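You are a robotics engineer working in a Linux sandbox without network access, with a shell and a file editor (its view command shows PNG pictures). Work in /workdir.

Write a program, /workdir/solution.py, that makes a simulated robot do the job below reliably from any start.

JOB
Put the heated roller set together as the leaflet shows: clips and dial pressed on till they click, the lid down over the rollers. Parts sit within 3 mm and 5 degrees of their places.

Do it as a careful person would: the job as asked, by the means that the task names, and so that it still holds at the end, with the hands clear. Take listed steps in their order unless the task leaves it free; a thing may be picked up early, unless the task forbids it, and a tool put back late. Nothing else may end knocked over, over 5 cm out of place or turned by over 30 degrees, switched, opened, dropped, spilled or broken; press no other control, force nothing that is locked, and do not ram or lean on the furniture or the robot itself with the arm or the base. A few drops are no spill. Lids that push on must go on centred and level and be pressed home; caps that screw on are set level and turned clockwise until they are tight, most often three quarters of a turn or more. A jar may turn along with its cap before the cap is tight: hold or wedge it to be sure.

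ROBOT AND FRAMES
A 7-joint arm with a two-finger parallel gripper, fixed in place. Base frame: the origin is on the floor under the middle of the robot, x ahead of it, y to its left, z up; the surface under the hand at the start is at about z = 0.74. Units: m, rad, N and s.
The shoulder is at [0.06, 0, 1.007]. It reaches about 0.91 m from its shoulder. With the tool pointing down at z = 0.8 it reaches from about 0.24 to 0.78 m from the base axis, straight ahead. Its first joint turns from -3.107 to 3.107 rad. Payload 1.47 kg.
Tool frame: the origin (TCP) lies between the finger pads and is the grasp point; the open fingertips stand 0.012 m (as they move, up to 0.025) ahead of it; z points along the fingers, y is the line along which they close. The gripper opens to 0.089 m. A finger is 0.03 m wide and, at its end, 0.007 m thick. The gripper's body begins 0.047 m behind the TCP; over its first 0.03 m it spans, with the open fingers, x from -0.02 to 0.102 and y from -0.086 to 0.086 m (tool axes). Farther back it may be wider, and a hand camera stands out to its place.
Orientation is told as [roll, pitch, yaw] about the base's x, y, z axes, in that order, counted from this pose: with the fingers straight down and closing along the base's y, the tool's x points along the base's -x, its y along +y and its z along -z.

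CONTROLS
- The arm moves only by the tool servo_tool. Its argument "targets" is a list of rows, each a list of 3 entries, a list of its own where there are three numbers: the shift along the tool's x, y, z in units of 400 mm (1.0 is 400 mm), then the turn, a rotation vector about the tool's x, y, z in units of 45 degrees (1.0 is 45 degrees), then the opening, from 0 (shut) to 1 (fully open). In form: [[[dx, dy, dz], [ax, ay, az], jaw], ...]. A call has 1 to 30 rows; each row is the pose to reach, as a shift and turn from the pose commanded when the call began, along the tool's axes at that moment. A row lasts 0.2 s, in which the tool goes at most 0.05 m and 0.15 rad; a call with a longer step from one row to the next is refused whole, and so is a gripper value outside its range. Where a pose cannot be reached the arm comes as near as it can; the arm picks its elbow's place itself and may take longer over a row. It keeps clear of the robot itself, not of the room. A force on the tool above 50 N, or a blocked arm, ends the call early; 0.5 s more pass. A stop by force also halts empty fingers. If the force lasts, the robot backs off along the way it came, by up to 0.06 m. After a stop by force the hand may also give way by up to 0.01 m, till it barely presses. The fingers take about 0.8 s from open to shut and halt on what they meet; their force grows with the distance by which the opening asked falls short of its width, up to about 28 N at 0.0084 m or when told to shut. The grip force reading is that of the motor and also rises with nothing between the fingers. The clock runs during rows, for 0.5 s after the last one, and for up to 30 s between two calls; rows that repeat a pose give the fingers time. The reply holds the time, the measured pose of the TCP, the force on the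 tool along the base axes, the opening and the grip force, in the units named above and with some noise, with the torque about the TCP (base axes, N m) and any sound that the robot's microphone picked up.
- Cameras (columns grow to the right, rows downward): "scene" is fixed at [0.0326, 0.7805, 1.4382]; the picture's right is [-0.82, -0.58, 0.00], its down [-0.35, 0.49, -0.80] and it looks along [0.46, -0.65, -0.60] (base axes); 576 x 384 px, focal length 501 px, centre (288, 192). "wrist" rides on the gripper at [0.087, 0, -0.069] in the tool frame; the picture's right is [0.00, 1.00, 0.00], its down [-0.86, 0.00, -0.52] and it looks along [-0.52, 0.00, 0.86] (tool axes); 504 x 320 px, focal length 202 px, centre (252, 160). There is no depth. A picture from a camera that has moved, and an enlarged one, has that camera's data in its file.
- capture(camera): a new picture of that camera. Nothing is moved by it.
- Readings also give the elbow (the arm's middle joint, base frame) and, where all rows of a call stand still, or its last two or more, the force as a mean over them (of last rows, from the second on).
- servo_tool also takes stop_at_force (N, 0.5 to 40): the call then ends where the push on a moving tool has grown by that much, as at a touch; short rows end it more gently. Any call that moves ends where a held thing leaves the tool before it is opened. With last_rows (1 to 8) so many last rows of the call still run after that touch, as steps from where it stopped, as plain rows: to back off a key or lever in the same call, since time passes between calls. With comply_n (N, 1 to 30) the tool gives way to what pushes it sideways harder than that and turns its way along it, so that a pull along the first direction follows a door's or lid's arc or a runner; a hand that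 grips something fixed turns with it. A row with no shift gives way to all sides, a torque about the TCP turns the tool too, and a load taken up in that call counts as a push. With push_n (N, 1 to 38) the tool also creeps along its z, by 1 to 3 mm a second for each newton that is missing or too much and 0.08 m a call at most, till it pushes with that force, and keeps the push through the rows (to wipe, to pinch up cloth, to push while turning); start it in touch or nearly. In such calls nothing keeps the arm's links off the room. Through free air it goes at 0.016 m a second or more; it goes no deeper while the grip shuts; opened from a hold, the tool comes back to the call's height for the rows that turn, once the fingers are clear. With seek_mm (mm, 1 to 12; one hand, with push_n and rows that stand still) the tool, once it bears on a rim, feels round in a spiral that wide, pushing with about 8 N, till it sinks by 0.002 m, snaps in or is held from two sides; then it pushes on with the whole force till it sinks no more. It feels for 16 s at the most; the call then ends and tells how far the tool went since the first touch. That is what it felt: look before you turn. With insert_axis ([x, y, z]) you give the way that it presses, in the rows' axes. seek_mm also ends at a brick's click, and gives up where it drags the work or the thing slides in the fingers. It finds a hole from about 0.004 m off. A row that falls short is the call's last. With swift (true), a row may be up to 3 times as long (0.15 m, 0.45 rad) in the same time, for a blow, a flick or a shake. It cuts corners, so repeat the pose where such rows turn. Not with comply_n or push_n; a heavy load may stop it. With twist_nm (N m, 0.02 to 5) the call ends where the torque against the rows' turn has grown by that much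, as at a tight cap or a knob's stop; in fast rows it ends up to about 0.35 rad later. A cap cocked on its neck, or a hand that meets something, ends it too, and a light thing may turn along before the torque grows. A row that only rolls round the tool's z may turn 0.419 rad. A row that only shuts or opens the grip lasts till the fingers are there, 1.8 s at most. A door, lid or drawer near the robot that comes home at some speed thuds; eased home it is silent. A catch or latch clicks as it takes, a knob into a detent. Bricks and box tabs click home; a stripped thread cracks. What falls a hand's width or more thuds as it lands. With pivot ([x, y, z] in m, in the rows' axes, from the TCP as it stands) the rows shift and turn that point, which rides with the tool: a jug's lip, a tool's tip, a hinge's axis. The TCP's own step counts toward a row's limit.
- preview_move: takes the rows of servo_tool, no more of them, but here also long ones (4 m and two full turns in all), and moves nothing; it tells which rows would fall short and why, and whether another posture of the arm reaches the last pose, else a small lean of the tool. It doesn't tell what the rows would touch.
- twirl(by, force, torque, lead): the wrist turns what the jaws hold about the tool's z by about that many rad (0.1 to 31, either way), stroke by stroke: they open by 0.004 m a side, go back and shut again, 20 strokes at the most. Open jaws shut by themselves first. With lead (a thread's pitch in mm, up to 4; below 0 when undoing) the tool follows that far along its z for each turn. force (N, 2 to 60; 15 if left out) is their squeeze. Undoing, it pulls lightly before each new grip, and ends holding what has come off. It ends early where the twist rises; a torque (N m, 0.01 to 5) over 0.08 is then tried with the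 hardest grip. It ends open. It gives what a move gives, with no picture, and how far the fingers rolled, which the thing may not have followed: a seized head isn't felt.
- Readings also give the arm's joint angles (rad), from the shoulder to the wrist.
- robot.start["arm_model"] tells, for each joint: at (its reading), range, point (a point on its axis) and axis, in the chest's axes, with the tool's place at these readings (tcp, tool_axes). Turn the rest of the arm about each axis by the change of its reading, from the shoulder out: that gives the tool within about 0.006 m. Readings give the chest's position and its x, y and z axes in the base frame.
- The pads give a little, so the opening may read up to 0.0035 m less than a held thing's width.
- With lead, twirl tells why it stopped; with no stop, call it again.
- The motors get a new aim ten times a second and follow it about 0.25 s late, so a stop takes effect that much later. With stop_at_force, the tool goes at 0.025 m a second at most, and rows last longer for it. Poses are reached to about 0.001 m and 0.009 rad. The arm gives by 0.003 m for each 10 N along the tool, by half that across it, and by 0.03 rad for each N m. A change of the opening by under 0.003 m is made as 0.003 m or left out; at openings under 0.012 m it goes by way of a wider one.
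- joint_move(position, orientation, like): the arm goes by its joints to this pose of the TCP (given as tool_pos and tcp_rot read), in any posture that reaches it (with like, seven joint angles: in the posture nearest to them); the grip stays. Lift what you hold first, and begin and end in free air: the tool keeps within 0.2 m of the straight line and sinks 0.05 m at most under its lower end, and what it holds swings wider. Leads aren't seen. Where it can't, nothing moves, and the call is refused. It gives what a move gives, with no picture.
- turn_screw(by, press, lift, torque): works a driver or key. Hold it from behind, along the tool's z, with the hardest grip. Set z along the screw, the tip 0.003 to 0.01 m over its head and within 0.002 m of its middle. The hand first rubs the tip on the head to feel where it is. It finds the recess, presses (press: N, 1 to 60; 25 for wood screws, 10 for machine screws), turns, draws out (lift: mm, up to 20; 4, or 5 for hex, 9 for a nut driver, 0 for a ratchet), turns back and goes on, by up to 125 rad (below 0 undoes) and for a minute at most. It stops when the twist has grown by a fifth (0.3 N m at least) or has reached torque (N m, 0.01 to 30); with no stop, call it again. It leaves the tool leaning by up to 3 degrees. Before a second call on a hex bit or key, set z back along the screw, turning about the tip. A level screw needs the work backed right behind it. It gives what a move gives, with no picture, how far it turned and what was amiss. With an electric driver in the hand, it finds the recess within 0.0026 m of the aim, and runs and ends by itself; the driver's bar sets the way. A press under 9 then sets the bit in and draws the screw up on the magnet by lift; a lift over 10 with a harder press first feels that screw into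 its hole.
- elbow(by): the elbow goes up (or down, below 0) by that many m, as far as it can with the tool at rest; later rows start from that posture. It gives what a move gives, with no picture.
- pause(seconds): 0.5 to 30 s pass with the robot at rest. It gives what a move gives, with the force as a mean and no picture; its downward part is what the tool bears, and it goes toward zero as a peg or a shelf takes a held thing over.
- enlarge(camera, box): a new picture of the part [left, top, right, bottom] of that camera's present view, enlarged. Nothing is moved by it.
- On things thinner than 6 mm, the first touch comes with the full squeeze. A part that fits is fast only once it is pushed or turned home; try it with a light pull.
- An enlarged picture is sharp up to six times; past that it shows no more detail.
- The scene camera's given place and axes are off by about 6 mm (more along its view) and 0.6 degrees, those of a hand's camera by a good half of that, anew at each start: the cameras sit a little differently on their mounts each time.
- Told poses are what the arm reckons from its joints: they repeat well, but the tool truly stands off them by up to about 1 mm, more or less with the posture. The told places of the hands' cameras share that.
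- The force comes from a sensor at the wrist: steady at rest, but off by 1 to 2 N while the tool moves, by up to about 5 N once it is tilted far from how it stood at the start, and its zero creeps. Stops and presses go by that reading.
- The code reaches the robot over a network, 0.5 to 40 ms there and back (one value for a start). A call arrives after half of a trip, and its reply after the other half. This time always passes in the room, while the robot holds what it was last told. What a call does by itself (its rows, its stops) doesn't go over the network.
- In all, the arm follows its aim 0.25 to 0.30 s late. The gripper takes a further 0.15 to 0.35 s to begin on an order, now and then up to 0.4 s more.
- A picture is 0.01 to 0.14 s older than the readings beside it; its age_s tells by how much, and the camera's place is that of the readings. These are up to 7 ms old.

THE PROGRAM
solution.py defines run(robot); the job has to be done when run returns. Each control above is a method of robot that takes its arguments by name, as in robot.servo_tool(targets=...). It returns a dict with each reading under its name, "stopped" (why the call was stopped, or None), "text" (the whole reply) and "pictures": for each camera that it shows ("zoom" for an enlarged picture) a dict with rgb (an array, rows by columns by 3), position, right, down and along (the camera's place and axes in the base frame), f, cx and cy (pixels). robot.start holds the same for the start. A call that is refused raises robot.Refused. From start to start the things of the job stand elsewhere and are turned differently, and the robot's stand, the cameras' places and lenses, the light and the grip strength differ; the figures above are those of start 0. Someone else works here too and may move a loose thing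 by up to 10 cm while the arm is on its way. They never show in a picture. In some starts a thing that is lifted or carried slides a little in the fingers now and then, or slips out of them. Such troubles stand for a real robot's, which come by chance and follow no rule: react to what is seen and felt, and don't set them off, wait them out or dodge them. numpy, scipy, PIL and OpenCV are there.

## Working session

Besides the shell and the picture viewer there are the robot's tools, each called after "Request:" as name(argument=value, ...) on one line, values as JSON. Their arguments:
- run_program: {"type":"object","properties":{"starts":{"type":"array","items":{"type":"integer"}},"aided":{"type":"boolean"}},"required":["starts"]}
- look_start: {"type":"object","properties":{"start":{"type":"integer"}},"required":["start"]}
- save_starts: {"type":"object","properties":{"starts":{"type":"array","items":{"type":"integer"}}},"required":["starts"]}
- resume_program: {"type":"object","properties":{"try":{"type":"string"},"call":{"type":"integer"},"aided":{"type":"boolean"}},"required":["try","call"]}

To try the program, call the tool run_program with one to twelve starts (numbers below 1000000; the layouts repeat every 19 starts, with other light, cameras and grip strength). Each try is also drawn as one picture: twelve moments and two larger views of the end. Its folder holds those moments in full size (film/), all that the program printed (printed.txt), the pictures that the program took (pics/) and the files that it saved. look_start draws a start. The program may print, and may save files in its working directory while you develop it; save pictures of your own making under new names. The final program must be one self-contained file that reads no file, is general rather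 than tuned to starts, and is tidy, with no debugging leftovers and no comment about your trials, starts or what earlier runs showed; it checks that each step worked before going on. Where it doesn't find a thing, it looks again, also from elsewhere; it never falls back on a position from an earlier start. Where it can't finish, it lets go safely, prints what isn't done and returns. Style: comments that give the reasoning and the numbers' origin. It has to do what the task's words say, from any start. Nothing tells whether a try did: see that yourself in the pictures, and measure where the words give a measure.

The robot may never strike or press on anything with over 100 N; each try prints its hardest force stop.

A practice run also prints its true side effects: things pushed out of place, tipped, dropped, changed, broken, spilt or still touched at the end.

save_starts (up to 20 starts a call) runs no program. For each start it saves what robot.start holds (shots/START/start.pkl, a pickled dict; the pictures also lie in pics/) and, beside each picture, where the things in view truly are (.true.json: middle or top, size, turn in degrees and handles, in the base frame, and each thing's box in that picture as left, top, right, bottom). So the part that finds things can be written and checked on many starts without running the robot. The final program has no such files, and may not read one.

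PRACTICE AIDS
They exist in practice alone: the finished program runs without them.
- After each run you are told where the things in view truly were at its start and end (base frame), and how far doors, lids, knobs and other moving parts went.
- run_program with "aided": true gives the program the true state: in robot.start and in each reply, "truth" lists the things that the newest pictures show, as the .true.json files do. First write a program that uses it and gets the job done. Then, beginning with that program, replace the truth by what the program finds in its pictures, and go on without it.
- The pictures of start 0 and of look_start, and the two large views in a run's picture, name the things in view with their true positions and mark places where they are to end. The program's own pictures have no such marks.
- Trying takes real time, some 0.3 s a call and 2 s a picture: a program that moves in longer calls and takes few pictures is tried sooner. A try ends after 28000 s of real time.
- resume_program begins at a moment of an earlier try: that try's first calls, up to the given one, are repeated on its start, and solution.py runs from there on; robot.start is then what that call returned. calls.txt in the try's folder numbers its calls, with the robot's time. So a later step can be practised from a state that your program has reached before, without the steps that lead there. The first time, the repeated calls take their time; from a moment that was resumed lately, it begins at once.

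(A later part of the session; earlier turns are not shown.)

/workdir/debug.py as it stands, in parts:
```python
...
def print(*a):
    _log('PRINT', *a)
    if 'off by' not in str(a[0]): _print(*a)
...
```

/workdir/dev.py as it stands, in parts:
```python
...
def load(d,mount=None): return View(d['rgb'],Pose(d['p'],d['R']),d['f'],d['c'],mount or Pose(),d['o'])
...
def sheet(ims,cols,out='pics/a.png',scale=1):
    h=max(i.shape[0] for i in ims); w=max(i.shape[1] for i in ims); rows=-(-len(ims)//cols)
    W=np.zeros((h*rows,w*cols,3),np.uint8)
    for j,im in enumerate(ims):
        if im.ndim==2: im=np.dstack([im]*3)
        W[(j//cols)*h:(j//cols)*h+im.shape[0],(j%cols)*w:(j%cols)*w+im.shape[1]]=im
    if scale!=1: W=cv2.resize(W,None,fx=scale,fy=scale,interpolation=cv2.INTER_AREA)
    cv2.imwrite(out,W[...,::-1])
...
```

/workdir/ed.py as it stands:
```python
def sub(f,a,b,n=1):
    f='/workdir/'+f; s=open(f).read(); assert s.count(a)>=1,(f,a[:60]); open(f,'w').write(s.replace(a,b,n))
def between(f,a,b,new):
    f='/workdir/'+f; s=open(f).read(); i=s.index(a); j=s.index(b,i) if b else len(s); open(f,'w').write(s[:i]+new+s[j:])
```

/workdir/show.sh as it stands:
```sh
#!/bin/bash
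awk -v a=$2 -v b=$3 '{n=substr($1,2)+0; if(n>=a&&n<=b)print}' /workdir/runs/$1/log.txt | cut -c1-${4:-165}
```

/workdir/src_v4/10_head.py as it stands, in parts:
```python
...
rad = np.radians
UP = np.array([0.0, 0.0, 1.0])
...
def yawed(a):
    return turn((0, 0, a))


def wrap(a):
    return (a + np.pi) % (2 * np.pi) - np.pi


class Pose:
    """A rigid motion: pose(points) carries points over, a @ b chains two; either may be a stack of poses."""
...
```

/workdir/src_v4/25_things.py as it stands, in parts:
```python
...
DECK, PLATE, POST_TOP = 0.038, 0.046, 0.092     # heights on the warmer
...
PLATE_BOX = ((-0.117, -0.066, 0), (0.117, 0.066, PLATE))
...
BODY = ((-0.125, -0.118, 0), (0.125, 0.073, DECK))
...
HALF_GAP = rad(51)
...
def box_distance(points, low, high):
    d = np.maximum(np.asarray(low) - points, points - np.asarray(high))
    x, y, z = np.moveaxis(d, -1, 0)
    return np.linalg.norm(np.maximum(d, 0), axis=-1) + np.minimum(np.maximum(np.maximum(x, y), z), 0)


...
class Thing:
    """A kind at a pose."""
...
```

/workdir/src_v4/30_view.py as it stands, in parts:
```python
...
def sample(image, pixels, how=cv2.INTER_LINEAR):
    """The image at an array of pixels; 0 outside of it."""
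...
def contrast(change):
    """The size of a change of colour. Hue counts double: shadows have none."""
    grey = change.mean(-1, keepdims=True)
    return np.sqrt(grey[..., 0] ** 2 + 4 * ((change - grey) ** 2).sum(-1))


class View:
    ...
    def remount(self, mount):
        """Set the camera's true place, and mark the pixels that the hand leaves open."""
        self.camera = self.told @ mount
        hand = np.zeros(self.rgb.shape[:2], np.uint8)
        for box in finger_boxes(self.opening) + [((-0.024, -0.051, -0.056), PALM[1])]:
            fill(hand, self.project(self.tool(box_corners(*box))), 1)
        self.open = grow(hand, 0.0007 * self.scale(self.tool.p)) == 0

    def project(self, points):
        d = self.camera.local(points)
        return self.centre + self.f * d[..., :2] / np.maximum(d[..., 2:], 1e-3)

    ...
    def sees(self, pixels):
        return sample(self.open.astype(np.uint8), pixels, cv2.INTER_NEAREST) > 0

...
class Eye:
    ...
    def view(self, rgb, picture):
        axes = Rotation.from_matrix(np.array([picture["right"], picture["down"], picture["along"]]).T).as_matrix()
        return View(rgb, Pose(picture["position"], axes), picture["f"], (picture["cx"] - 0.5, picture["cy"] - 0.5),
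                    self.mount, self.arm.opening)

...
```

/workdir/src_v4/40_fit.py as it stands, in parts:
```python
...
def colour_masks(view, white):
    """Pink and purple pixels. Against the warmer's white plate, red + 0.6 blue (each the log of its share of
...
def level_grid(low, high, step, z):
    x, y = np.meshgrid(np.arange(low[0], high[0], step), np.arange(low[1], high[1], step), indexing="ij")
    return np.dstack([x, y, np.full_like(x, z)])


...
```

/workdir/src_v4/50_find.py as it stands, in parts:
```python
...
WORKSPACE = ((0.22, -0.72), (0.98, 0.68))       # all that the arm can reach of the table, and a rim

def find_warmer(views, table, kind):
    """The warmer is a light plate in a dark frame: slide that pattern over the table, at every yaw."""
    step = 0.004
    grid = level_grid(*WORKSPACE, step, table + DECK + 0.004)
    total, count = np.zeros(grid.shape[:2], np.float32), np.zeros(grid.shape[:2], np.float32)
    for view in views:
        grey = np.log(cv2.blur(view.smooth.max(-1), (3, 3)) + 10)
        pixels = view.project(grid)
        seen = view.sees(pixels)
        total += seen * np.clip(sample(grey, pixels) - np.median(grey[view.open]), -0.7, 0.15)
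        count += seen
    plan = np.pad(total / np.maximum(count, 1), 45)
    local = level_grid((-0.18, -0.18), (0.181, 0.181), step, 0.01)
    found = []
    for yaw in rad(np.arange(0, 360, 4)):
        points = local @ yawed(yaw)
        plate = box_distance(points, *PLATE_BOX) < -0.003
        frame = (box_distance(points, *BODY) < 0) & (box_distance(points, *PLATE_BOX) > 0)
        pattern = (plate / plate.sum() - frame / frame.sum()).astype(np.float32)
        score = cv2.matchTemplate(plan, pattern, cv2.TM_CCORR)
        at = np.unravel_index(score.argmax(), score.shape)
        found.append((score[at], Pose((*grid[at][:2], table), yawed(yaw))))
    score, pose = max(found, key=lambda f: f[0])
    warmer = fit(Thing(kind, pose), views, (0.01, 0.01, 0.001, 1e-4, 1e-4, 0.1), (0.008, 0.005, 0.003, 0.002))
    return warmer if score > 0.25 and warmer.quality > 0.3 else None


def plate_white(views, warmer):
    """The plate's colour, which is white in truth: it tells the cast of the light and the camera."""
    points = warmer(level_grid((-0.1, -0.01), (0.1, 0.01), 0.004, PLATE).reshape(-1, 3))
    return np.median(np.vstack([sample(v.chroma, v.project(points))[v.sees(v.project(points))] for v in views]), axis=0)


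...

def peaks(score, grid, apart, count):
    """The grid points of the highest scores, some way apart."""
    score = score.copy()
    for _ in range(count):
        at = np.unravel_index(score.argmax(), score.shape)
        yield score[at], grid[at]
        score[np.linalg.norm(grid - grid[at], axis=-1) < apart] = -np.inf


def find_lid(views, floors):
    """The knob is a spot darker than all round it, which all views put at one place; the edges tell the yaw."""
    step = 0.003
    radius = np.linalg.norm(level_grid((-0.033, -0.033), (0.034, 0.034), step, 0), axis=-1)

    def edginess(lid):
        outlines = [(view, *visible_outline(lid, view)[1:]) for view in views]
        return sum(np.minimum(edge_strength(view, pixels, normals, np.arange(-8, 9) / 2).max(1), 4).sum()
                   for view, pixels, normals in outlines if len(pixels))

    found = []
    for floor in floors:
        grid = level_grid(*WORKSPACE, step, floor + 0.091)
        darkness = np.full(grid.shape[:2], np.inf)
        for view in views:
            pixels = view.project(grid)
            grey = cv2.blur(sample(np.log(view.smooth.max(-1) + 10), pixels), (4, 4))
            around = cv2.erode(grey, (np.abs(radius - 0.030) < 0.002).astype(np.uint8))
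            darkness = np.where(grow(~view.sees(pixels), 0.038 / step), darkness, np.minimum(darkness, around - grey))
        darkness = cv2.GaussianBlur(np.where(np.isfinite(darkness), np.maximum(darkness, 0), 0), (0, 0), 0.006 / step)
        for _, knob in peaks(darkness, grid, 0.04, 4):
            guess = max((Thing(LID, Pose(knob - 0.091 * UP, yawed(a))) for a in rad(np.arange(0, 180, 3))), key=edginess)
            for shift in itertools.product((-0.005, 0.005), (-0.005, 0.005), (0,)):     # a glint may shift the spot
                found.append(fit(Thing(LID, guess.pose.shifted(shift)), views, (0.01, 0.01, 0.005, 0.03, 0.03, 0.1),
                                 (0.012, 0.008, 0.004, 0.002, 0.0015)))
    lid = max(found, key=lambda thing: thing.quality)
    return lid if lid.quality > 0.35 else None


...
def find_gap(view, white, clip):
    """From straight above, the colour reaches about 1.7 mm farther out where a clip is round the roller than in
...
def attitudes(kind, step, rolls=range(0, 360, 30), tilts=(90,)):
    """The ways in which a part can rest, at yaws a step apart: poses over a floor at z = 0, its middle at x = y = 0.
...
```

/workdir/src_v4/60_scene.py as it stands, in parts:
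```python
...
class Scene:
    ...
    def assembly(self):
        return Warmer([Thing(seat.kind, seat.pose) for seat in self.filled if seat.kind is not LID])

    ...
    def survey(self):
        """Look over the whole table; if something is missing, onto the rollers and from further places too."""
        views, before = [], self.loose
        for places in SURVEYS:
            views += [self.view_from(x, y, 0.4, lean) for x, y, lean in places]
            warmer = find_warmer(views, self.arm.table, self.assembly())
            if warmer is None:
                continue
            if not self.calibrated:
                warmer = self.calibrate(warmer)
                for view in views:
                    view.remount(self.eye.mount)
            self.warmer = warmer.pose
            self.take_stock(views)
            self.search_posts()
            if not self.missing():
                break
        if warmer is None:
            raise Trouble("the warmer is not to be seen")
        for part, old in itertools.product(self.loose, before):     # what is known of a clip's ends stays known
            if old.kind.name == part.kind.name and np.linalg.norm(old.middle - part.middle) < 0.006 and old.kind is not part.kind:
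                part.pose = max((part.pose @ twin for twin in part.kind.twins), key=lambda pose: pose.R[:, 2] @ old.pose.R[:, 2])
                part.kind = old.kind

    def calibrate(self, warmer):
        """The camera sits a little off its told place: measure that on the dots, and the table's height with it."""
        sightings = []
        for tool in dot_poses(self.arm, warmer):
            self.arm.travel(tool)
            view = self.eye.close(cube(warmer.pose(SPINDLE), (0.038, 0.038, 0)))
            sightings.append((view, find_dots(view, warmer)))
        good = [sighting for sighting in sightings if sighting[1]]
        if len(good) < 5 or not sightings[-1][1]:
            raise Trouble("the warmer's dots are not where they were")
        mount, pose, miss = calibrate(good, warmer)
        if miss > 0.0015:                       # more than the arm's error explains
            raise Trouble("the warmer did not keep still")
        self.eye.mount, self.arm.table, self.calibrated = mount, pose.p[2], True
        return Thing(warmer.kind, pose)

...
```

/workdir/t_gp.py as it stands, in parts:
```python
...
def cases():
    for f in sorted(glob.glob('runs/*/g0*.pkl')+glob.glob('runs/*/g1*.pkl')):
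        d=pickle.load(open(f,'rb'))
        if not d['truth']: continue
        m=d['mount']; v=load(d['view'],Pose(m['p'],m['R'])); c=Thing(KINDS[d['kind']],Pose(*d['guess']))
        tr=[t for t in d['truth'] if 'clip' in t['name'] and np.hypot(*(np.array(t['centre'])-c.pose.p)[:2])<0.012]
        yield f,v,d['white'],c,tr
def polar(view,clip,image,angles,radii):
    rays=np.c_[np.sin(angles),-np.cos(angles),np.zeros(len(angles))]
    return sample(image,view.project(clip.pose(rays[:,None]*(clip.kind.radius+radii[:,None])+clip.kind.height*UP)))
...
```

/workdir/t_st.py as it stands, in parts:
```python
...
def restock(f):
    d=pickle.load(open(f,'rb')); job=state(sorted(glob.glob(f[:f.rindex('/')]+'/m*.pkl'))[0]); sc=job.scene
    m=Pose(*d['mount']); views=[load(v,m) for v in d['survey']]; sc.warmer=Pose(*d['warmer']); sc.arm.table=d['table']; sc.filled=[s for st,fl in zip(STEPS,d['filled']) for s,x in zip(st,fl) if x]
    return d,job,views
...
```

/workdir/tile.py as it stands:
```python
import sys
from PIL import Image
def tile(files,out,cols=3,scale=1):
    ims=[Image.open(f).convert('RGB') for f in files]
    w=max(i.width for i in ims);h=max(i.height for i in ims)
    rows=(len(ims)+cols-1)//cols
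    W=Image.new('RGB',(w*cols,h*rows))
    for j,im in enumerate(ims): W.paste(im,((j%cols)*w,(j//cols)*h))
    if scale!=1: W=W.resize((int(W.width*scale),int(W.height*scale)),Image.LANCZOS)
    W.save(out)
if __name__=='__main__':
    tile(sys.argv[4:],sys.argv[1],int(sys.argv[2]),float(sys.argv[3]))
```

View /workdir/pics/a.png

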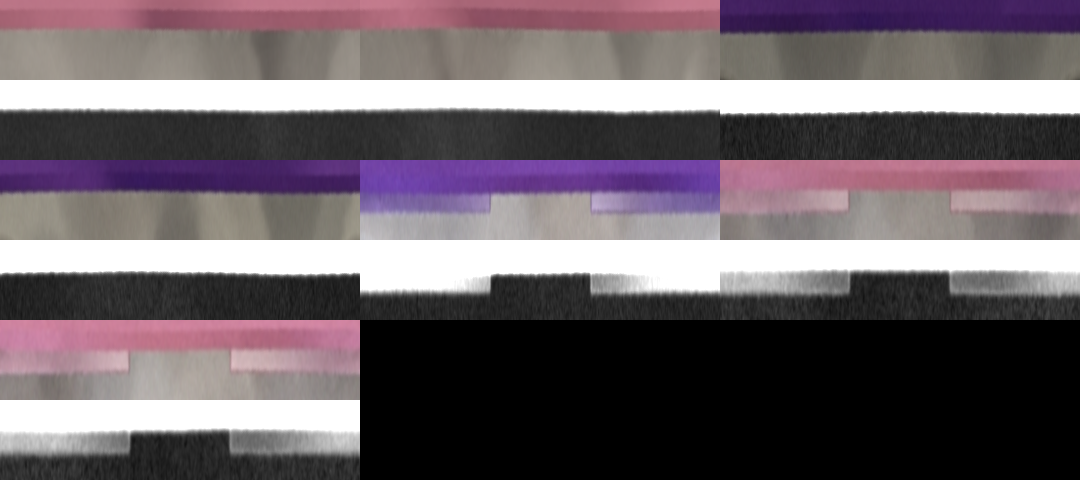

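```bash
cd /workdir && python3 - <<'E'
from ed import *
between('src/50_find.py','def find_gap(view, white, clip):','def attitudes(', '''def find_gap(view, white, clip):
    """From straight above, a clip shows as a band 1.7 mm wide round its roller, tinted by 0.07 at least where it
    shines; the edges of its two lips then give the angle to within a degree. Returns by what angle the gap is
    turned from the clip's supposed pose, or None for a bare roller."""
    def band(image, angles, radii):
        rays = np.c_[np.sin(angles), -np.cos(angles), np.zeros(len(angles))]
        points = rays[:, None] * (clip.kind.radius + np.linspace(*radii, 7)[:, None]) + clip.kind.height * UP
        return sample(image, view.project(clip.pose(points))).mean(1)

    angles, tint, wall = rad(np.arange(-180, 180, 1.0)), colour_masks(view, white)["tint"], (-0.0014, -0.0004)
    tinted = np.clip((band(tint, angles, wall) - np.median(band(tint, angles, (0.002, 0.003)))) / 0.06, 0, 1)
    gaps = np.abs(wrap(angles - angles[:, None])) < HALF_GAP
    scores = np.array([tinted[~gap].mean() - tinted[gap].mean() for gap in gaps])
    find_gap.s = scores.max()
    if scores.max() < 0.4:
        return None
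    lips = []
    for side in (-1, 1):
        near = angles[scores.argmax()] + side * HALF_GAP + rad(np.arange(-8, 8.1, 0.25))
        profile = band(view.smooth, near, wall)
        lips.append(near[2 + contrast(profile[4:] - profile[:-4]).argmax()])
    return wrap(np.mean(lips))


''')
E
cat ed.py; cat > t_gq.py <<'E'
from t_gp import *
P,N,E=[],[],[]
for f,v,w,c,tr in cases():
    a=find_gap(v,w,c); s=find_gap.s
    if tr:
        P.append(s)
        if a is not None:
            y=c.pose.yaw+a; e=np.degrees(wrap(y-rad(tr[0]['yaw'])-np.pi*(tr[0]['tilt']>90))); E.append(e)
            if abs(e)>1.8 or s<0.7: print(f,round(s,2),round(e,1),tr[0]['tilt'])
        else: print(f,'MISS',s,tr[0])
    else: N.append(s)
print(np.percentile(P,[0,1,5,50]),np.percentile(N,[50,90,100]),np.std(E),np.mean(E))
E
python3 t_gq.py
```

```text
def sub(f,a,b,n=1):
    f='/workdir/'+f; s=open(f).read(); assert s.count(a)>=1,(f,a[:60]); open(f,'w').write(s.replace(a,b,n))
def between(f,a,b,new):
    f='/workdir/'+f; s=open(f).read(); i=s.index(a); j=s.index(b,i) if b else len(s); open(f,'w').write(s[:i]+new+s[j:])
runs/020_start42/g0031.pkl MISS 0.17836505 {'name': 'large roller clip', 'centre': [0.761, 0.061, 0.812], 'size': [0.042, 0.034, 0.044], 'yaw': -89.0, 'tilt': 0, 'foot_top_z': [0.79, 0.834]}
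runs/020_start42/g0034.pkl MISS 0.004373014 {'name': 'large roller clip', 'centre': [0.762, -0.017, 0.812], 'size': [0.042, 0.034, 0.044], 'yaw': -89.0, 'tilt': 0, 'foot_top_z': [0.79, 0.834]}
runs/020_start42/g0037.pkl MISS 0.0 {'name': 'large roller clip', 'centre': [0.764, -0.095, 0.812], 'size': [0.042, 0.034, 0.044], 'yaw': -90.0, 'tilt': 0, 'foot_top_z': [0.79, 0.834]}
runs/021_start43/g1336.pkl MISS 0.0 {'name': 'large roller clip', 'centre': [0.593, 0.158, 0.812], 'size': [0.042, 0.034, 0.044], 'yaw': -3.0, 'tilt': 0, 'foot_top_z': [0.79, 0.834]}
runs/021_start43/g1339.pkl MISS 0.21824801 {'name': 'small roller clip', 'centre': [0.58, 0.09, 0.812], 'size': [0.032, 0.026, 0.044], 'yaw': -1.0, 'tilt': 0, 'foot_top_z': [0.79, 0.834]}
runs/021_start43/g1359.pkl 0.95 2.2 0
runs/021_start43/g1371.pkl MISS 0.0 {'name': 'large roller clip', 'centre': [0.593, 0.158, 0.812], 'size': [0.042, 0.034, 0.044], 'yaw': -3.0, 'tilt': 0, 'foot_top_z': [0.79, 0.834]}
runs/021_start43/g1374.pkl MISS 0.25394136 {'name': 'small roller clip', 'centre': [0.581, 0.089, 0.812], 'size': [0.032, 0.026, 0.044], 'yaw': -9.0, 'tilt': 0, 'foot_top_z': [0.79, 0.834]}
runs/021_start43/g1395.pkl 0.96 2.4 0
runs/021_start43/g1420.pkl MISS 0.0 {'name': 'large roller clip', 'centre': [0.593, 0.158, 0.812], 'size': [0.042, 0.034, 0.044], 'yaw': -3.0, 'tilt': 0, 'foot_top_z': [0.79, 0.834]}
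runs/021_start43/g1423.pkl MISS 0.38262868 {'name': 'small roller clip', 'centre': [0.58, 0.089, 0.812], 'size': [0.032, 0.026, 0.044], 'yaw': -4.0, 'tilt': 0, 'foot_top_z': [0.79, 0.834]}
runs/021_start43/g1432.pkl 0.98 2.9 0
runs/021_start45/g0643.pkl MISS 0.35958463 {'name': 'large roller clip', 'centre': [0.749, -0.017, 0.812], 'size': [0.042, 0.034, 0.044], 'yaw': -100.0, 'tilt': 0, 'foot_top_z': [0.79, 0.834]}
runs/021_start45/g0649.pkl MISS 0.0 {'name': 'large roller clip', 'centre': [0.763, 0.06, 0.812], 'size': [0.042, 0.034, 0.044], 'yaw': -100.0, 'tilt': 0, 'foot_top_z': [0.79, 0.834]}
runs/021_start45/g0674.pkl MISS 0.0 {'name': 'large roller clip', 'centre': [0.763, 0.06, 0.812], 'size': [0.042, 0.034, 0.044], 'yaw': -100.0, 'tilt': 0, 'foot_top_z': [0.79, 0.834]}
runs/021_start46/g0704.pkl MISS 0.009621263 {'name': 'large roller clip', 'centre': [0.664, 0.004, 0.812], 'size': [0.042, 0.034, 0.044], 'yaw': 161.0, 'tilt': 0, 'foot_top_z': [0.79, 0.834]}
runs/021_start46/g0708.pkl MISS 0.07796711 {'name': 'large roller clip', 'centre': [0.738, -0.022, 0.812], 'size': [0.042, 0.034, 0.044], 'yaw': 161.0, 'tilt': 0, 'foot_top_z': [0.79, 0.834]}
runs/021_start46/g0712.pkl 0.64 1.7 0
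runs/021_start47/g0697.pkl MISS 0.23606843 {'name': 'large roller clip', 'centre': [0.555, -0.008, 0.812], 'size': [0.042, 0.034, 0.044], 'yaw': -10.0, 'tilt': 0, 'foot_top_z': [0.79, 0.834]}
runs/021_start47/g0701.pkl 0.57 0.5 0
runs/021_start47/g0715.pkl 0.53 -0.3 0
runs/021_start47/g0718.pkl MISS 0.22205907 {'name': 'large roller clip', 'centre': [0.631, -0.022, 0.812], 'size': [0.042, 0.034, 0.044], 'yaw': -11.0, 'tilt': 0, 'foot_top_z': [0.79, 0.834]}
runs/021_start47/g0721.pkl MISS 0.07622284 {'name': 'large roller clip', 'centre': [0.708, -0.037, 0.812], 'size': [0.042, 0.034, 0.044], 'yaw': -10.0, 'tilt': 0, 'foot_top_z': [0.79, 0.834]}
runs/021_start47/g0735.pkl 0.73 6.1 0
runs/021_start47/g0751.pkl 0.53 -2.5 0
runs/021_start47/g0769.pkl MISS 0.23254257 {'name': 'large roller clip', 'centre': [0.555, -0.008, 0.812], 'size': [0.042, 0.034, 0.044], 'yaw': -10.0, 'tilt': 0, 'foot_top_z': [0.79, 0.834]}
runs/021_start47/g0772.pkl MISS 0.33303654 {'name': 'small roller clip', 'centre': [0.534, -0.074, 0.812], 'size': [0.032, 0.026, 0.044], 'yaw': -10.0, 'tilt': 0, 'foot_top_z': [0.79, 0.834]}
runs/021_start47/g0775.pkl 0.47 -0.5 0
runs/021_start47/g0789.pkl MISS 0.3250386 {'name': 'large roller clip', 'centre': [0.631, -0.022, 0.812], 'size': [0.042, 0.034, 0.044], 'yaw': -11.0, 'tilt': 0, 'foot_top_z': [0.79, 0.834]}
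runs/021_start47/g0792.pkl MISS 0.1524275 {'name': 'large roller clip', 'centre': [0.708, -0.037, 0.812], 'size': [0.042, 0.034, 0.044], 'yaw': -8.0, 'tilt': 0, 'foot_top_z': [0.79, 0.834]}
runs/021_start47/g0795.pkl 0.64 -1.9 0
runs/021_start47/g0798.pkl 0.65 -1.6 0
runs/021_start47/g0804.pkl MISS 0.15381736 {'name': 'large roller clip', 'centre': [0.555, -0.008, 0.812], 'size': [0.042, 0.034, 0.044], 'yaw': -10.0, 'tilt': 0, 'foot_top_z': [0.79, 0.834]}
runs/021_start47/g0807.pkl MISS 0.25786513 {'name': 'small roller clip', 'centre': [0.534, -0.074, 0.812], 'size': [0.032, 0.026, 0.044], 'yaw': -10.0, 'tilt': 0, 'foot_top_z': [0.79, 0.834]}
runs/021_start47/g0813.pkl MISS 0.2344603 {'name': 'large roller clip', 'centre': [0.631, -0.022, 0.812], 'size': [0.042, 0.034, 0.044], 'yaw': -11.0, 'tilt': 0, 'foot_top_z': [0.79, 0.834]}
runs/021_start47/g0817.pkl MISS 0.03453338 {'name': 'large roller clip', 'centre': [0.708, -0.037, 0.812], 'size': [0.042, 0.034, 0.044], 'yaw': -8.0, 'tilt': 0, 'foot_top_z': [0.79, 0.834]}
runs/021_start47/g0820.pkl 0.62 -1.6 0
runs/021_start48/g0830.pkl MISS 0.33088648 {'name': 'small roller clip', 'centre': [0.647, 0.02, 0.812], 'size': [0.032, 0.026, 0.044], 'yaw': -86.0, 'tilt': 0, 'foot_top_z': [0.79, 0.834]}
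runs/021_start48/g0833.pkl MISS 0.0007326007 {'name': 'large roller clip', 'centre': [0.712, 0.074, 0.812], 'size': [0.042, 0.034, 0.044], 'yaw': -86.0, 'tilt': 0, 'foot_top_z': [0.79, 0.834]}
runs/021_start48/g0836.pkl MISS 0.11482936 {'name': 'small roller clip', 'centre': [0.642, 0.078, 0.812], 'size': [0.032, 0.026, 0.044], 'yaw': -85.0, 'tilt': 0, 'foot_top_z': [0.79, 0.834]}
runs/021_start48/g0853.pkl MISS 0.2654091 {'name': 'large roller clip', 'centre': [0.717, -0.004, 0.812], 'size': [0.042, 0.034, 0.044], 'yaw': -86.0, 'tilt': 0, 'foot_top_z': [0.79, 0.834]}
runs/021_start48/g0856.pkl MISS 0.3659932 {'name': 'small roller clip', 'centre': [0.655, -0.095, 0.812], 'size': [0.032, 0.026, 0.044], 'yaw': -83.0, 'tilt': 0, 'foot_top_z': [0.79, 0.834]}
runs/021_start48/g0859.pkl MISS 0.023065507 {'name': 'large roller clip', 'centre': [0.722, -0.082, 0.812], 'size': [0.042, 0.034, 0.044], 'yaw': -86.0, 'tilt': 0, 'foot_top_z': [0.79, 0.834]}
runs/021_start48/g0876.pkl MISS 0.08149487 {'name': 'small roller clip', 'centre': [0.647, 0.02, 0.812], 'size': [0.032, 0.026, 0.044], 'yaw': -86.0, 'tilt': 0, 'foot_top_z': [0.79, 0.834]}
runs/021_start48/g0880.pkl MISS 0.0039479136 {'name': 'large roller clip', 'centre': [0.712, 0.074, 0.812], 'size': [0.042, 0.034, 0.044], 'yaw': -86.0, 'tilt': 0, 'foot_top_z': [0.79, 0.834]}
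runs/021_start48/g0883.pkl MISS 0.20041138 {'name': 'small roller clip', 'centre': [0.642, 0.078, 0.812], 'size': [0.032, 0.026, 0.044], 'yaw': -85.0, 'tilt': 0, 'foot_top_z': [0.79, 0.834]}
runs/021_start48/g0889.pkl MISS 0.15732813 {'name': 'large roller clip', 'centre': [0.717, -0.004, 0.812], 'size': [0.042, 0.034, 0.044], 'yaw': -86.0, 'tilt': 0, 'foot_top_z': [0.79, 0.834]}
runs/021_start48/g0892.pkl 0.43 -2.9 0
runs/021_start48/g0895.pkl MISS 0.04737395 {'name': 'large roller clip', 'centre': [0.722, -0.081, 0.812], 'size': [0.042, 0.034, 0.044], 'yaw': -84.0, 'tilt': 0, 'foot_top_z': [0.79, 0.834]}
runs/021_start51/g1066.pkl 0.66 0.6 0
runs/021_start51/g1069.pkl MISS 0.07844567 {'name': 'large roller clip', 'centre': [0.723, 0.131, 0.812], 'size': [0.042, 0.034, 0.044], 'yaw': -93.0, 'tilt': 0, 'foot_top_z': [0.79, 0.834]}
runs/021_start51/g1072.pkl 0.55 -5.9 0
runs/021_start51/g1102.pkl 0.69 0.9 0
runs/021_start51/g1106.pkl MISS 0.0045875907 {'name': 'large roller clip', 'centre': [0.723, 0.131, 0.812], 'size': [0.042, 0.034, 0.044], 'yaw': -93.0, 'tilt': 0, 'foot_top_z': [0.79, 0.834]}
runs/021_start53/g0918.pkl MISS 0.029966772 {'name': 'large roller clip', 'centre': [0.68, 0.081, 0.812], 'size': [0.042, 0.034, 0.044], 'yaw': 14.0, 'tilt': 0, 'foot_top_z': [0.79, 0.834]}
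runs/021_start53/g0924.pkl MISS 0.11565751 {'name': 'small roller clip', 'centre': [0.594, -0.014, 0.812], 'size': [0.032, 0.026, 0.044], 'yaw': 16.0, 'tilt': 0, 'foot_top_z': [0.79, 0.834]}
runs/021_start53/g0928.pkl MISS 0.113105 {'name': 'large roller clip', 'centre': [0.604, 0.06, 0.812], 'size': [0.042, 0.034, 0.044], 'yaw': 15.0, 'tilt': 0, 'foot_top_z': [0.79, 0.834]}
runs/021_start53/g0931.pkl MISS 0.0 {'name': 'large roller clip', 'centre': [0.529, 0.04, 0.812], 'size': [0.042, 0.034, 0.044], 'yaw': 15.0, 'tilt': 0, 'foot_top_z': [0.79, 0.834]}
runs/021_start53/g0955.pkl MISS 0.0 {'name': 'large roller clip', 'centre': [0.68, 0.081, 0.812], 'size': [0.042, 0.034, 0.044], 'yaw': 14.0, 'tilt': 0, 'foot_top_z': [0.79, 0.834]}
runs/021_start53/g0961.pkl MISS 0.17026109 {'name': 'small roller clip', 'centre': [0.594, -0.014, 0.812], 'size': [0.032, 0.026, 0.044], 'yaw': 16.0, 'tilt': 0, 'foot_top_z': [0.79, 0.834]}
runs/021_start53/g0964.pkl MISS 0.074103355 {'name': 'large roller clip', 'centre': [0.604, 0.06, 0.812], 'size': [0.042, 0.034, 0.044], 'yaw': 15.0, 'tilt': 0, 'foot_top_z': [0.79, 0.834]}
runs/021_start53/g0967.pkl MISS 0.0 {'name': 'large roller clip', 'centre': [0.529, 0.04, 0.812], 'size': [0.042, 0.034, 0.044], 'yaw': 15.0, 'tilt': 0, 'foot_top_z': [0.79, 0.834]}
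runs/021_start53/g0973.pkl 0.72 -2.6 0
runs/021_start53/g0991.pkl MISS 0.009607196 {'name': 'large roller clip', 'centre': [0.68, 0.081, 0.812], 'size': [0.042, 0.034, 0.044], 'yaw': 14.0, 'tilt': 0, 'foot_top_z': [0.79, 0.834]}
runs/021_start53/g0997.pkl MISS 0.3213917 {'name': 'small roller clip', 'centre': [0.594, -0.014, 0.812], 'size': [0.032, 0.026, 0.044], 'yaw': 16.0, 'tilt': 0, 'foot_top_z': [0.79, 0.834]}
runs/021_start53/g1000.pkl MISS 0.0 {'name': 'large roller clip', 'centre': [0.604, 0.06, 0.812], 'size': [0.042, 0.034, 0.044], 'yaw': 15.0, 'tilt': 0, 'foot_top_z': [0.79, 0.834]}
runs/021_start53/g1003.pkl MISS 0.0 {'name': 'large roller clip', 'centre': [0.529, 0.04, 0.812], 'size': [0.042, 0.034, 0.044], 'yaw': 15.0, 'tilt': 0, 'foot_top_z': [0.79, 0.834]}
runs/021_start53/g1010.pkl 0.44 -2.1 0
runs/021_start54/g0829.pkl 0.58 -0.7 0
runs/021_start54/g0835.pkl MISS 0.08118856 {'name': 'small roller clip', 'centre': [0.657, -0.015, 0.812], 'size': [0.032, 0.026, 0.044], 'yaw': -94.0, 'tilt': 0, 'foot_top_z': [0.79, 0.834]}
runs/021_start54/g0839.pkl 0.48 -0.4 0
runs/021_start54/g0842.pkl MISS 0.09257984 {'name': 'small roller clip', 'centre': [0.662, 0.043, 0.812], 'size': [0.032, 0.026, 0.044], 'yaw': -95.0, 'tilt': 0, 'foot_top_z': [0.79, 0.834]}
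runs/021_start54/g0845.pkl MISS 0.31887025 {'name': 'large roller clip', 'centre': [0.717, -0.127, 0.812], 'size': [0.042, 0.034, 0.044], 'yaw': -96.0, 'tilt': 0, 'foot_top_z': [0.79, 0.834]}
runs/021_start54/g0848.pkl MISS 0.0 {'name': 'large roller clip', 'centre': [0.73, 0.028, 0.812], 'size': [0.042, 0.034, 0.044], 'yaw': -94.0, 'tilt': 0, 'foot_top_z': [0.79, 0.834]}
runs/022_start58/g1276.pkl 0.69 0.5 0
runs/022_start62/g0810.pkl 0.43 0.1 0
runs/022_start62/g0833.pkl MISS 0.36559153 {'name': 'large roller clip', 'centre': [0.672, 0.152, 0.812], 'size': [0.042, 0.034, 0.044], 'yaw': -4.0, 'tilt': 0, 'foot_top_z': [0.79, 0.834]}
runs/022_start62/g0840.pkl 0.69 0.1 0
runs/022_start62/g0855.pkl MISS 0.35965836 {'name': 'large roller clip', 'centre': [0.594, 0.159, 0.812], 'size': [0.042, 0.034, 0.044], 'yaw': -4.0, 'tilt': 0, 'foot_top_z': [0.79, 0.834]}
runs/022_start62/g0869.pkl MISS 0.36710823 {'name': 'large roller clip', 'centre': [0.672, 0.152, 0.812], 'size': [0.042, 0.034, 0.044], 'yaw': -4.0, 'tilt': 0, 'foot_top_z': [0.79, 0.834]}
runs/022_start62/g0875.pkl 0.68 -0.4 0
runs/022_start65/g0681.pkl 0.66 -0.8 0
runs/022_start65/g0684.pkl 0.62 -0.3 0
runs/026_start74/g0667.pkl 0.7 1.1 0
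[0.     0.     0.0461 0.9067] [0.1121 0.1262 0.1554] 0.7998769501731237 -0.10869960477285778
```

```bash
cd /workdir && sed -i "s#glob.glob('runs/\*/g0\*.pkl')+glob.glob('runs/\*/g1\*.pkl')#glob.glob('runs/02[2-9]*/g[01]*.pkl')+glob.glob('runs/0[3-9]*/g[01]*.pkl')#" t_gp.py && cat > t_x.py <<'E'
from t_gp import *
ims=[];A=rad(np.arange(-180,180,1.)); Rr=np.arange(-0.005,0.003,0.0001)
for f,v,w,c,tr in cases():
    if any(k in f for k in ('62/g0833','62/g0810','65/g0684')):
        t=polar(v,c,colour_masks(v,w)['tint'],A,Rr)
        ims.append(np.vstack([v.rgb[20:300,72:432],polar(v,c,v.smooth,A,Rr).swapaxes(0,1).astype(np.uint8),np.dstack([np.clip(t.T*600+50,0,255).astype(np.uint8)]*3)]))
sheet(ims,3)
E
python3 t_x.py
```

```text
(no output)
```

View /workdir/pics/a.png

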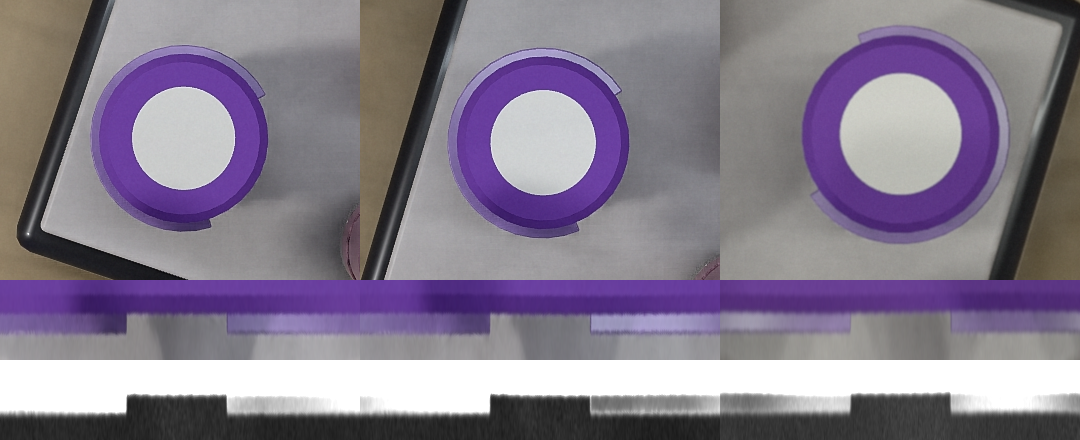

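```bash
cd /workdir && python3 - <<'E'
from ed import *
sub('src/50_find.py','return sample(image, view.project(clip.pose(points))).mean(1)','return np.median(sample(image, view.project(clip.pose(points))), axis=1)')
sub('src/50_find.py','(-0.0014, -0.0004)','(-0.0011, -0.0002)')
E
python3 t_gq.py | cut -c1-150 | tail -12
```

```text
[0.7737 0.7998 0.8724 0.9337] [0.1064 0.1252 0.1374] 0.45228296931794804 -0.1497384968380111
```

```bash
cd /workdir && python3 - <<'E'
from ed import *
sub('src/50_find.py','    find_gap.s = scores.max()\n','')
between('src/50_find.py','def find_warmer(','def plate_white(','''def peaks(score, grid, apart, count):
    """The highest scores, some way apart, with their grid points."""
    score = score.copy()
    for _ in range(count):
        at = np.unravel_index(score.argmax(), score.shape)
        yield score[at], grid[at]
        score[np.linalg.norm((grid - grid[at])[..., :2], axis=-1) < apart] = -np.inf


def find_warmer(views, table, kind, last_seen):
    """The warmer is a light plate in a dark frame: slide that pattern over the table, at every yaw. Rollers darken
    the plate, so several places are tried, and the edges decide."""
    step = 0.004
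    grid = level_grid(*WORKSPACE, step, table + DECK + 0.004)
    total, count = np.zeros(grid.shape[:2], np.float32), np.zeros(grid.shape[:2], np.float32)
    for view in views:
        grey = np.log(cv2.blur(view.smooth.max(-1), (3, 3)) + 10)
        pixels = view.project(grid)
        seen = view.sees(pixels)
        total += seen * np.clip(sample(grey, pixels) - np.median(grey[view.open]), -0.7, 0.15)
        count += seen
    plan = np.pad(total / np.maximum(count, 1), 45)
    local, yaws, scores = level_grid((-0.18, -0.18), (0.181, 0.181), step, 0.01), rad(np.arange(0, 360, 4)), []
    for yaw in yaws:
        points = local @ yawed(yaw)
        plate = box_distance(points, *PLATE_BOX) < -0.003
        frame = (box_distance(points, *BODY) < 0) & (box_distance(points, *PLATE_BOX) > 0)
        scores.append(cv2.matchTemplate(plan, (plate / plate.sum() - frame / frame.sum()).astype(np.float32), cv2.TM_CCORR))
    grid[..., 2] = yaws[np.argmax(scores, 0)]
    guesses = [Pose((x, y, table), yawed(yaw)) for _, (x, y, yaw) in peaks(np.max(scores, 0), grid, 0.05, 12)]
    found = [fit(Thing(kind, pose), views, (0.01, 0.01, 0.001, 1e-4, 1e-4, 0.1), (0.008, 0.005, 0.003, 0.002))
             for pose in guesses + [last_seen] * bool(last_seen)]
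    return max((warmer for warmer in found if warmer.quality > 0.3), key=lambda warmer: warmer.support, default=None)


''')
s=open('src/50_find.py').read(); i=s.rindex('def peaks('); j=s.index('def find_lid('); open('src/50_find.py','w').write(s[:i]+s[j:])
sub('src/60_scene.py','find_warmer(views, self.arm.table, self.assembly())','find_warmer(views, self.arm.table, self.assembly(), self.warmer)')
sub('src/60_scene.py',"if miss > 0.0015:                       # more than the arm's error explains","if miss > 0.0035:                       # the arm's own error explains up to some 2 mm")
E
cat > t_w.py <<'E'
from t_st import *
_f=dev.fit
for f in sorted(glob.glob('runs/026_start*/s[01]*.pkl'))[int(sys.argv[1])::2]:
    d,job,views=restock(f); Q=[]
    def fit(*a,**k): r=_f(*a,**k); Q.append(r); return r
    dev.fit=fit; t=time.process_time(); w=find_warmer(views[:6],d['table'],job.scene.assembly(),None)
    ok=[np.linalg.norm(q.pose.p-job.scene.warmer.p)<0.01 for q in Q]
    print(f[14:21],len(job.scene.filled),'%.0fs'%(time.process_time()-t),'rank',ok.index(True) if any(ok) else None,'q %.2f'%(w.quality if w else 0),'false %.2f'%max(q.quality for q,o in zip(Q,ok) if not o),end=' | ',flush=True)
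E
(timeout 560 python3 t_w.py 0 > /tmp/w0 &  timeout 560 python3 t_w.py 1 > /tmp/w1; wait); cat /tmp/w0 /tmp/w1
```

```text
67/s006 0 1s rank 0 q 0.88 false 0.50 | 67/s074 12 6s rank 0 q 0.73 false 0.15 | 68/s028 7 4s rank 2 q 0.76 false 0.10 | 69/s006 0 1s rank 0 q 0.93 false 0.36 | 70/s006 0 1s rank 0 q 0.95 false 0.40 | 70/s070 12 6s rank 0 q 0.74 false 0.10 | 72/s005 0 1s rank 0 q 0.88 false 0.40 | 72/s059 11 6s rank 0 q 0.73 false 0.19 | 73/s006 0 1s rank 0 q 0.95 false 0.52 | 73/s072 13 7s rank 0 q 0.67 false 0.24 | 74/s006 0 1s rank 0 q 0.80 false 0.32 | 74/s071 14 7s rank 0 q 0.69 false 0.21 | 74/s086 12 6s rank 0 q 0.64 false 0.21 | 74/s102 12 6s rank 0 q 0.68 false 0.22 | 74/s118 12 6s rank 0 q 0.67 false 0.20 | 74/s134 12 6s rank 0 q 0.69 false 0.20 | 74/s149 12 6s rank 0 q 0.65 false 0.21 | 75/s043 7 4s rank 0 q 0.47 false 0.18 | 75/s052 7 3s rank 0 q 0.47 false 0.19 | 76/s014 1 1s rank 0 q 0.83 false 0.26 | 76/s063 11 5s rank 0 q 0.75 false 0.08 | 77/s005 0 1s rank 0 q 0.64 false 0.33 | 78/s034 8 4s rank 0 q 0.69 false 0.22 | 67/s051 11 6s rank 0 q 0.70 false 0.16 | 68/s005 0 1s rank 0 q 0.87 false 0.35 | 68/s069 11 5s rank 2 q 0.70 false 0.10 | 69/s078 13 7s rank 0 q 0.68 false 0.23 | 70/s063 12 6s rank 0 q 0.73 false 0.23 | 71/s006 0 1s rank 0 q 0.89 false 0.42 | 72/s010 0 1s rank 0 q 0.87 false 0.38 | 72/s070 13 7s rank 0 q 0.73 false 0.23 | 73/s062 13 7s rank 0 q 0.64 false 0.19 | 73/s082 14 7s rank 0 q 0.68 false 0.27 | 74/s054 13 7s rank 0 q 0.68 false 0.20 | 74/s079 13 6s rank 0 q 0.68 false 0.21 | 74/s094 12 6s rank 0 q 0.62 false 0.21 | 74/s110 12 6s rank 0 q 0.68 false 0.21 | 74/s126 12 6s rank 0 q 0.69 false 0.21 | 74/s141 12 6s rank 0 q 0.69 false 0.21 | 75/s023 0 1s rank 0 q 0.51 false 0.30 | 75/s048 7 4s rank 0 q 0.46 false 0.19 | 76/s006 0 1s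 rank 0 q 0.89 false 0.42 | 76/s051 10 4s rank 0 q 0.74 false 0.08 | 76/s096 13 6s rank 0 q 0.75 false 0.08 | 78/s012 0 1s rank 0 q 0.72 false 0.38 | 
```

```bash
cd /workdir && cat > t_w.py <<'E'
from t_st import *
_f=dev.fit; R=[]
for dd in sorted(glob.glob('runs/02[26]_start*'))[int(sys.argv[1])::2]:
    f=sorted(glob.glob(dd+'/s[01]*.pkl'))[0]
    d,job,views=restock(f); Q=[]
    for v in views: v.remount(Pose())
    def fit(*a,**k): r=_f(*a,**k); Q.append(r); return r
    dev.fit=fit; w=find_warmer(views[:6],0.74,job.scene.assembly(),None)
    ok=[np.linalg.norm((q.pose.p-job.scene.warmer.p)[:2])<0.015 for q in Q]
    print(f[14:16],ok.index(True),int(Q[ok.index(True)].support),int(max(q.support for q,o in zip(Q,ok) if not o)),end=' | ',flush=True)
E
(timeout 560 python3 t_w.py 0 > /tmp/w0 &  timeout 560 python3 t_w.py 1 > /tmp/w1; wait); cat /tmp/w0 /tmp/w1; echo; ./show.sh 026_start69 728 748 170; echo; ./show.sh 026_start70 655 670 170; echo;  ./show.sh 026_start78 290 306 170
```

```text
55 0 714 319 | 57 0 828 354 | 59 0 1041 487 | 61 0 696 378 | 63 0 567 259 | 65 0 590 292 | 67 0 611 349 | 69 0 843 351 | 71 0 721 402 | 73 0 968 360 | 75 0 576 262 | 77 0 689 329 | 56 0 815 454 | 58 0 949 456 | 60 0 881 391 | 62 0 774 378 | 64 0 889 496 | 66 0 1259 505 | 68 0 1137 537 | 70 0 1096 503 | 72 0 1254 504 | 74 0 691 328 | 76 0 695 310 | 78 0 608 333 | 
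[729]   feel 6 free=True off [-0.4  0.1 -0.5] F [1.4 0.  1.3] o0.0561 click=True
[734]   hand large clip q0.86 [-0.7 -0.1 -0.1]mm [-1.7  0.3  0.1]deg [ 0.3827 -0.3435  0.797 ]
[737]   feel 3 free=False off [0.6 0.4 7.6] F [0.9 0.7 0.5] o0.0416 click=True
[739] MOVE large clip! [ 0.384  -0.344   0.7616] st0 cost 2.2 m0.004 L45 tw-43 w0.042 -> table [0.508  0.112  0.7407] up1 L45 tw-61 1s
[743]   look large clip q0.96 [ 0.3 -1.7  0.2]mm [-0.7 -0.1 -0.6]deg [ 0.3843 -0.3457  0.7618]
[746]   feel 6 free=False off [ 1.1 -0.1  9.1] F [1.8 0.5 2.8] o0.0557 click=True
[746] PRINT Looking again: the fingers met something on the way to the large clip.

[656] MOVE large clip [0.476  0.132  0.7618] st1 cost 0.2 m0.004 L0 tw-93 w0.042 -> seat [0.7145 0.0527 0.7896] up1 L0 tw7 0s
[664]   look large clip q0.85 [ 0.3 -0.7  0.8]mm [ 0.1  0.1 -0.6]deg [0.4763 0.1313 0.7626]
[667]   feel 6 free=True off [ 0.  -0.4 -0.2] F [0.3 0.3 0.4] o0.0557 click=True
[669] PRINT Looking again: the fingers did not close on the large clip alone.

[292]   feel 8 free=True off [-0.6  0.3  3.3] F [-2.2  0.8  5. ] o0.0259 click=False
[296]   look small roller q0.90 [-0.4  0.3 -0.3]mm [-0.2  0.1 -0. ]deg [ 0.6297 -0.0492  0.8138]
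[296] MOVE small clip [ 0.6192 -0.1993  0.7666] st1 cost 0.2 m0.004 L0 tw86 w0.032 -> seat [ 0.6302 -0.0495  0.7881] up1 L0 tw-8 0s
[300]   look small clip q0.86 [-0.7  0.4  3. ]mm [-0.8  0.4 -3.2]deg [ 0.6186 -0.1989  0.7696]
[303]   feel 6 free=True off [-0.2  0.3 -0.2] F [-0.1  0.2  0.2] o0.0455 click=False
[305] PRINT Looking again: the fingers did not close on the small clip alone.
```

```bash
cd /workdir && ./show.sh 026_start70 670 720 170 | head -8; echo;  ./show.sh 026_start78 306 350 170 | head -5; python3 - <<'E'
import pickle,glob
for f,c in (('runs/026_start70/r0664.pkl',(0.476,0.132)),(sorted(glob.glob('runs/026_start70/s07*.pkl'))[0],(0.476,0.132)),('runs/026_start78/r0300.pkl',(0.6192,-0.1993)),(sorted(glob.glob('runs/026_start78/s03*.pkl'))[0],(0.6192,-0.1993))):
    T=pickle.load(open(f,'rb'))['truth']; print(f[-9:],[(t['name'][:5],t['centre'],t['yaw'],t['tilt']) for t in T if 'clip' in t['name'] and abs(t['centre'][0]-c[0])+abs(t['centre'][1]-c[1])<0.13])
E
./show.sh 026_start73 660 785 150 | grep -v "feel 6 free=True\|warmer q" | head -32
```

```text
[709]   warmer q0.74 [ 0.6 -0.9 -0.3]mm [ 0.  -0.  -1.8]deg [0.6806 0.0551 0.7395] -93.8
[709] STOCK missing {} loose 4 table 0.7398 mount [-0.0043  0.0008 -0.0016] minq 0.78
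[709] MOVE large clip [0.5148 0.1809 0.7609] st1 cost 0.3 m0.004 L0 tw-101 w0.042 -> seat [0.7145 0.0528 0.7895] up1 L0 tw7 0s
[713]   look large clip q0.83 [-0.4  0.1  1.5]mm [ 0.1 -0.2 -0.3]deg [0.5144 0.181  0.7624]
[716]   feel 6 free=True off [-0.2 -0.  -0.9] F [0.2 0.5 0.6] o0.0560 click=True

[345]   warmer q0.69 [ 2.2 -1.1 -1.7]mm [ 0.  -0.  -0.2]deg [0.6622 0.0389 0.737 ] -88.2
[345] STOCK missing {} loose 8 table 0.7388 mount [-0.0018 -0.0025 -0.0002] minq 0.60
[345] MOVE small clip [ 0.5698 -0.1795  0.7671] st1 cost 0.1 m0.004 L1 tw79 w0.032 -> seat [ 0.6311 -0.0491  0.787 ] up1 L0 tw-8 0s
[349]   look small clip q0.81 [-0.6 -0.2  2.5]mm [-0.9 -0.2 -3. ]deg [ 0.5692 -0.1797  0.7696]
r0664.pkl [('large', [0.475, 0.129, 0.762], 180.0, 0)]
s0709.pkl [('large', [0.514, 0.179, 0.762], 175.0, 0)]
r0300.pkl [('small', [0.695, -0.186, 0.761], -138.0, 90), ('small', [0.617, -0.267, 0.761], -24.0, 90), ('small', [0.617, -0.197, 0.77], -12.0, 0)]
s0345.pkl [('small', [0.695, -0.186, 0.761], -138.0, 90), ('small', [0.617, -0.267, 0.761], -24.0, 90), ('small', [0.568, -0.178, 0.77], -19.0, 0)]
[661]   feel 3 free=False off [ 0.3 -0.3  9.6] F [ 2.5 -0.1  1.3] o0.0417 click=True
[663] MOVE large clip! [ 0.472  -0.1     0.7621] st1 cost 0.1 m0.004 L0 tw59 w0.042 -> seat [ 0.7114 -0.1274  0.7894] up1 L0 tw6 0s
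[668]   look large clip q0.76 [0.6 0.7 0.7]mm [-0.1  0.2  0.3]deg [ 0.4726 -0.0993  0.7628]
[677]   hand large clip q0.33 [ 9.4  0.6 -4.7]mm [ 2.  26.7 18.4]deg [ 0.7207 -0.1273  0.8828]
[677] PRINT Looking again: the large clip does not sit in the fingers as it should.
[681]   feel 3 free=False off [ 0.1  0.3 23.3] F [ 0.2 -0.3  0.6] o0.0417 click=True
[721] STOCK missing {} loose 3 table 0.7401 mount [ 0.0014 -0.0006  0.0079] minq 0.71
[721] MOVE large clip [ 0.4593 -0.2271  0.7601] st0 cost 2.2 m0.004 L35 tw-1 w0.042 -> table [ 0.468  -0.1     0.7401] up1 L55 tw60 3s
[725]   look large clip q0.91 [ 0.5 -0.1  0.5]mm [-1.  -0.  -0.5]deg [ 0.4598 -0.2272  0.7606]
[733]   hand large clip q0.89 [0.  0.1 0. ]mm [-0.   0.3 -0. ]deg [ 0.4687 -0.0995  0.797 ]
[736]   feel 3 free=False off [0.4 0.2 8.3] F [ 3.5 -0.4  1.6] o0.0417 click=True
[738] MOVE large clip [ 0.468  -0.1     0.7621] st1 cost 0.1 m0.004 L0 tw59 w0.042 -> seat [0.7258 0.0278 0.7893] up1 L0 tw-8 0s
[742]   look large clip q0.74 [1.1 0.8 1. ]mm [-0.1  0.2  0.4]deg [ 0.4691 -0.0992  0.7631]
[750]   hand large clip q0.89 [-0.2 -0.2 -1.4]mm [ 0.1  0.1 -0.2]deg [0.7255 0.0281 0.8861]
[755]   feel 8 free=False off [0.3 0.7 5.5] F [-0.1 -0.2  1.7] o0.0417 click=False
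[758]   push 22 1.2/11 0.3/15 0.4/0 g22.9 click=True
[760] MOVE large clip [ 0.7169 -0.4311  0.761 ] st0 cost 4.8 m0.004 L30 tw-153 w0.044 -> table [ 0.4836 -0.0844  0.7532] up-0 L30 tw-31 6s
[765]   look large clip q0.93 [0.4 0.5 0. ]mm [ 0.5  1.  -0.3]deg [ 0.7173 -0.4306  0.761 ]
[773]   hand large clip q0.94 [-2.3  1.1 -2.6]mm [98.1 98.5 -1.1]deg [ 0.4656 -0.0982  0.8497]
[777]   feel 3 free=False off [ 0.1 -0.3  5.3] F [-0.9  0.2  2.1] o0.0437 click=True
[779] MOVE large clip [ 0.388  -0.316   0.7608] st0 cost 2.1 m0.004 L45 tw-75 w0.042 -> table [ 0.468  -0.1     0.7401] up1 L45 tw-63 1s
[783]   look large clip q0.37 [ 0.2 -0.2 -0.1]mm [-18.3 -35.6   1.8]deg [ 0.3882 -0.3162  0.7607]
[783] PRINT Looking again: the large clip is not where it was.
```

```bash
cd /workdir && python3 tile.py pics/a.png 3 0.8 runs/026_start68/v07{25,27,34,36,44,46}.jpg; python3 - <<'E'
import pickle,glob
for f in ('r0725','r0734','r0744'):
    T=pickle.load(open(f'runs/026_start68/{f}.pkl','rb'))['truth']; print(f,[(t['name'],t['centre'],t['yaw'],t['tilt']) for t in T if 'large' in t['name'] and abs(t['centre'][0]-0.675)+abs(t['centre'][1]-0.013)<0.06])
E
```

```text
r0725 [('large roller', [0.672, 0.013, 0.816], -119.0, 0)]
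r0734 [('large roller', [0.672, 0.013, 0.816], -119.0, 0)]
r0744 [('large roller', [0.672, 0.013, 0.816], -119.0, 0)]
```

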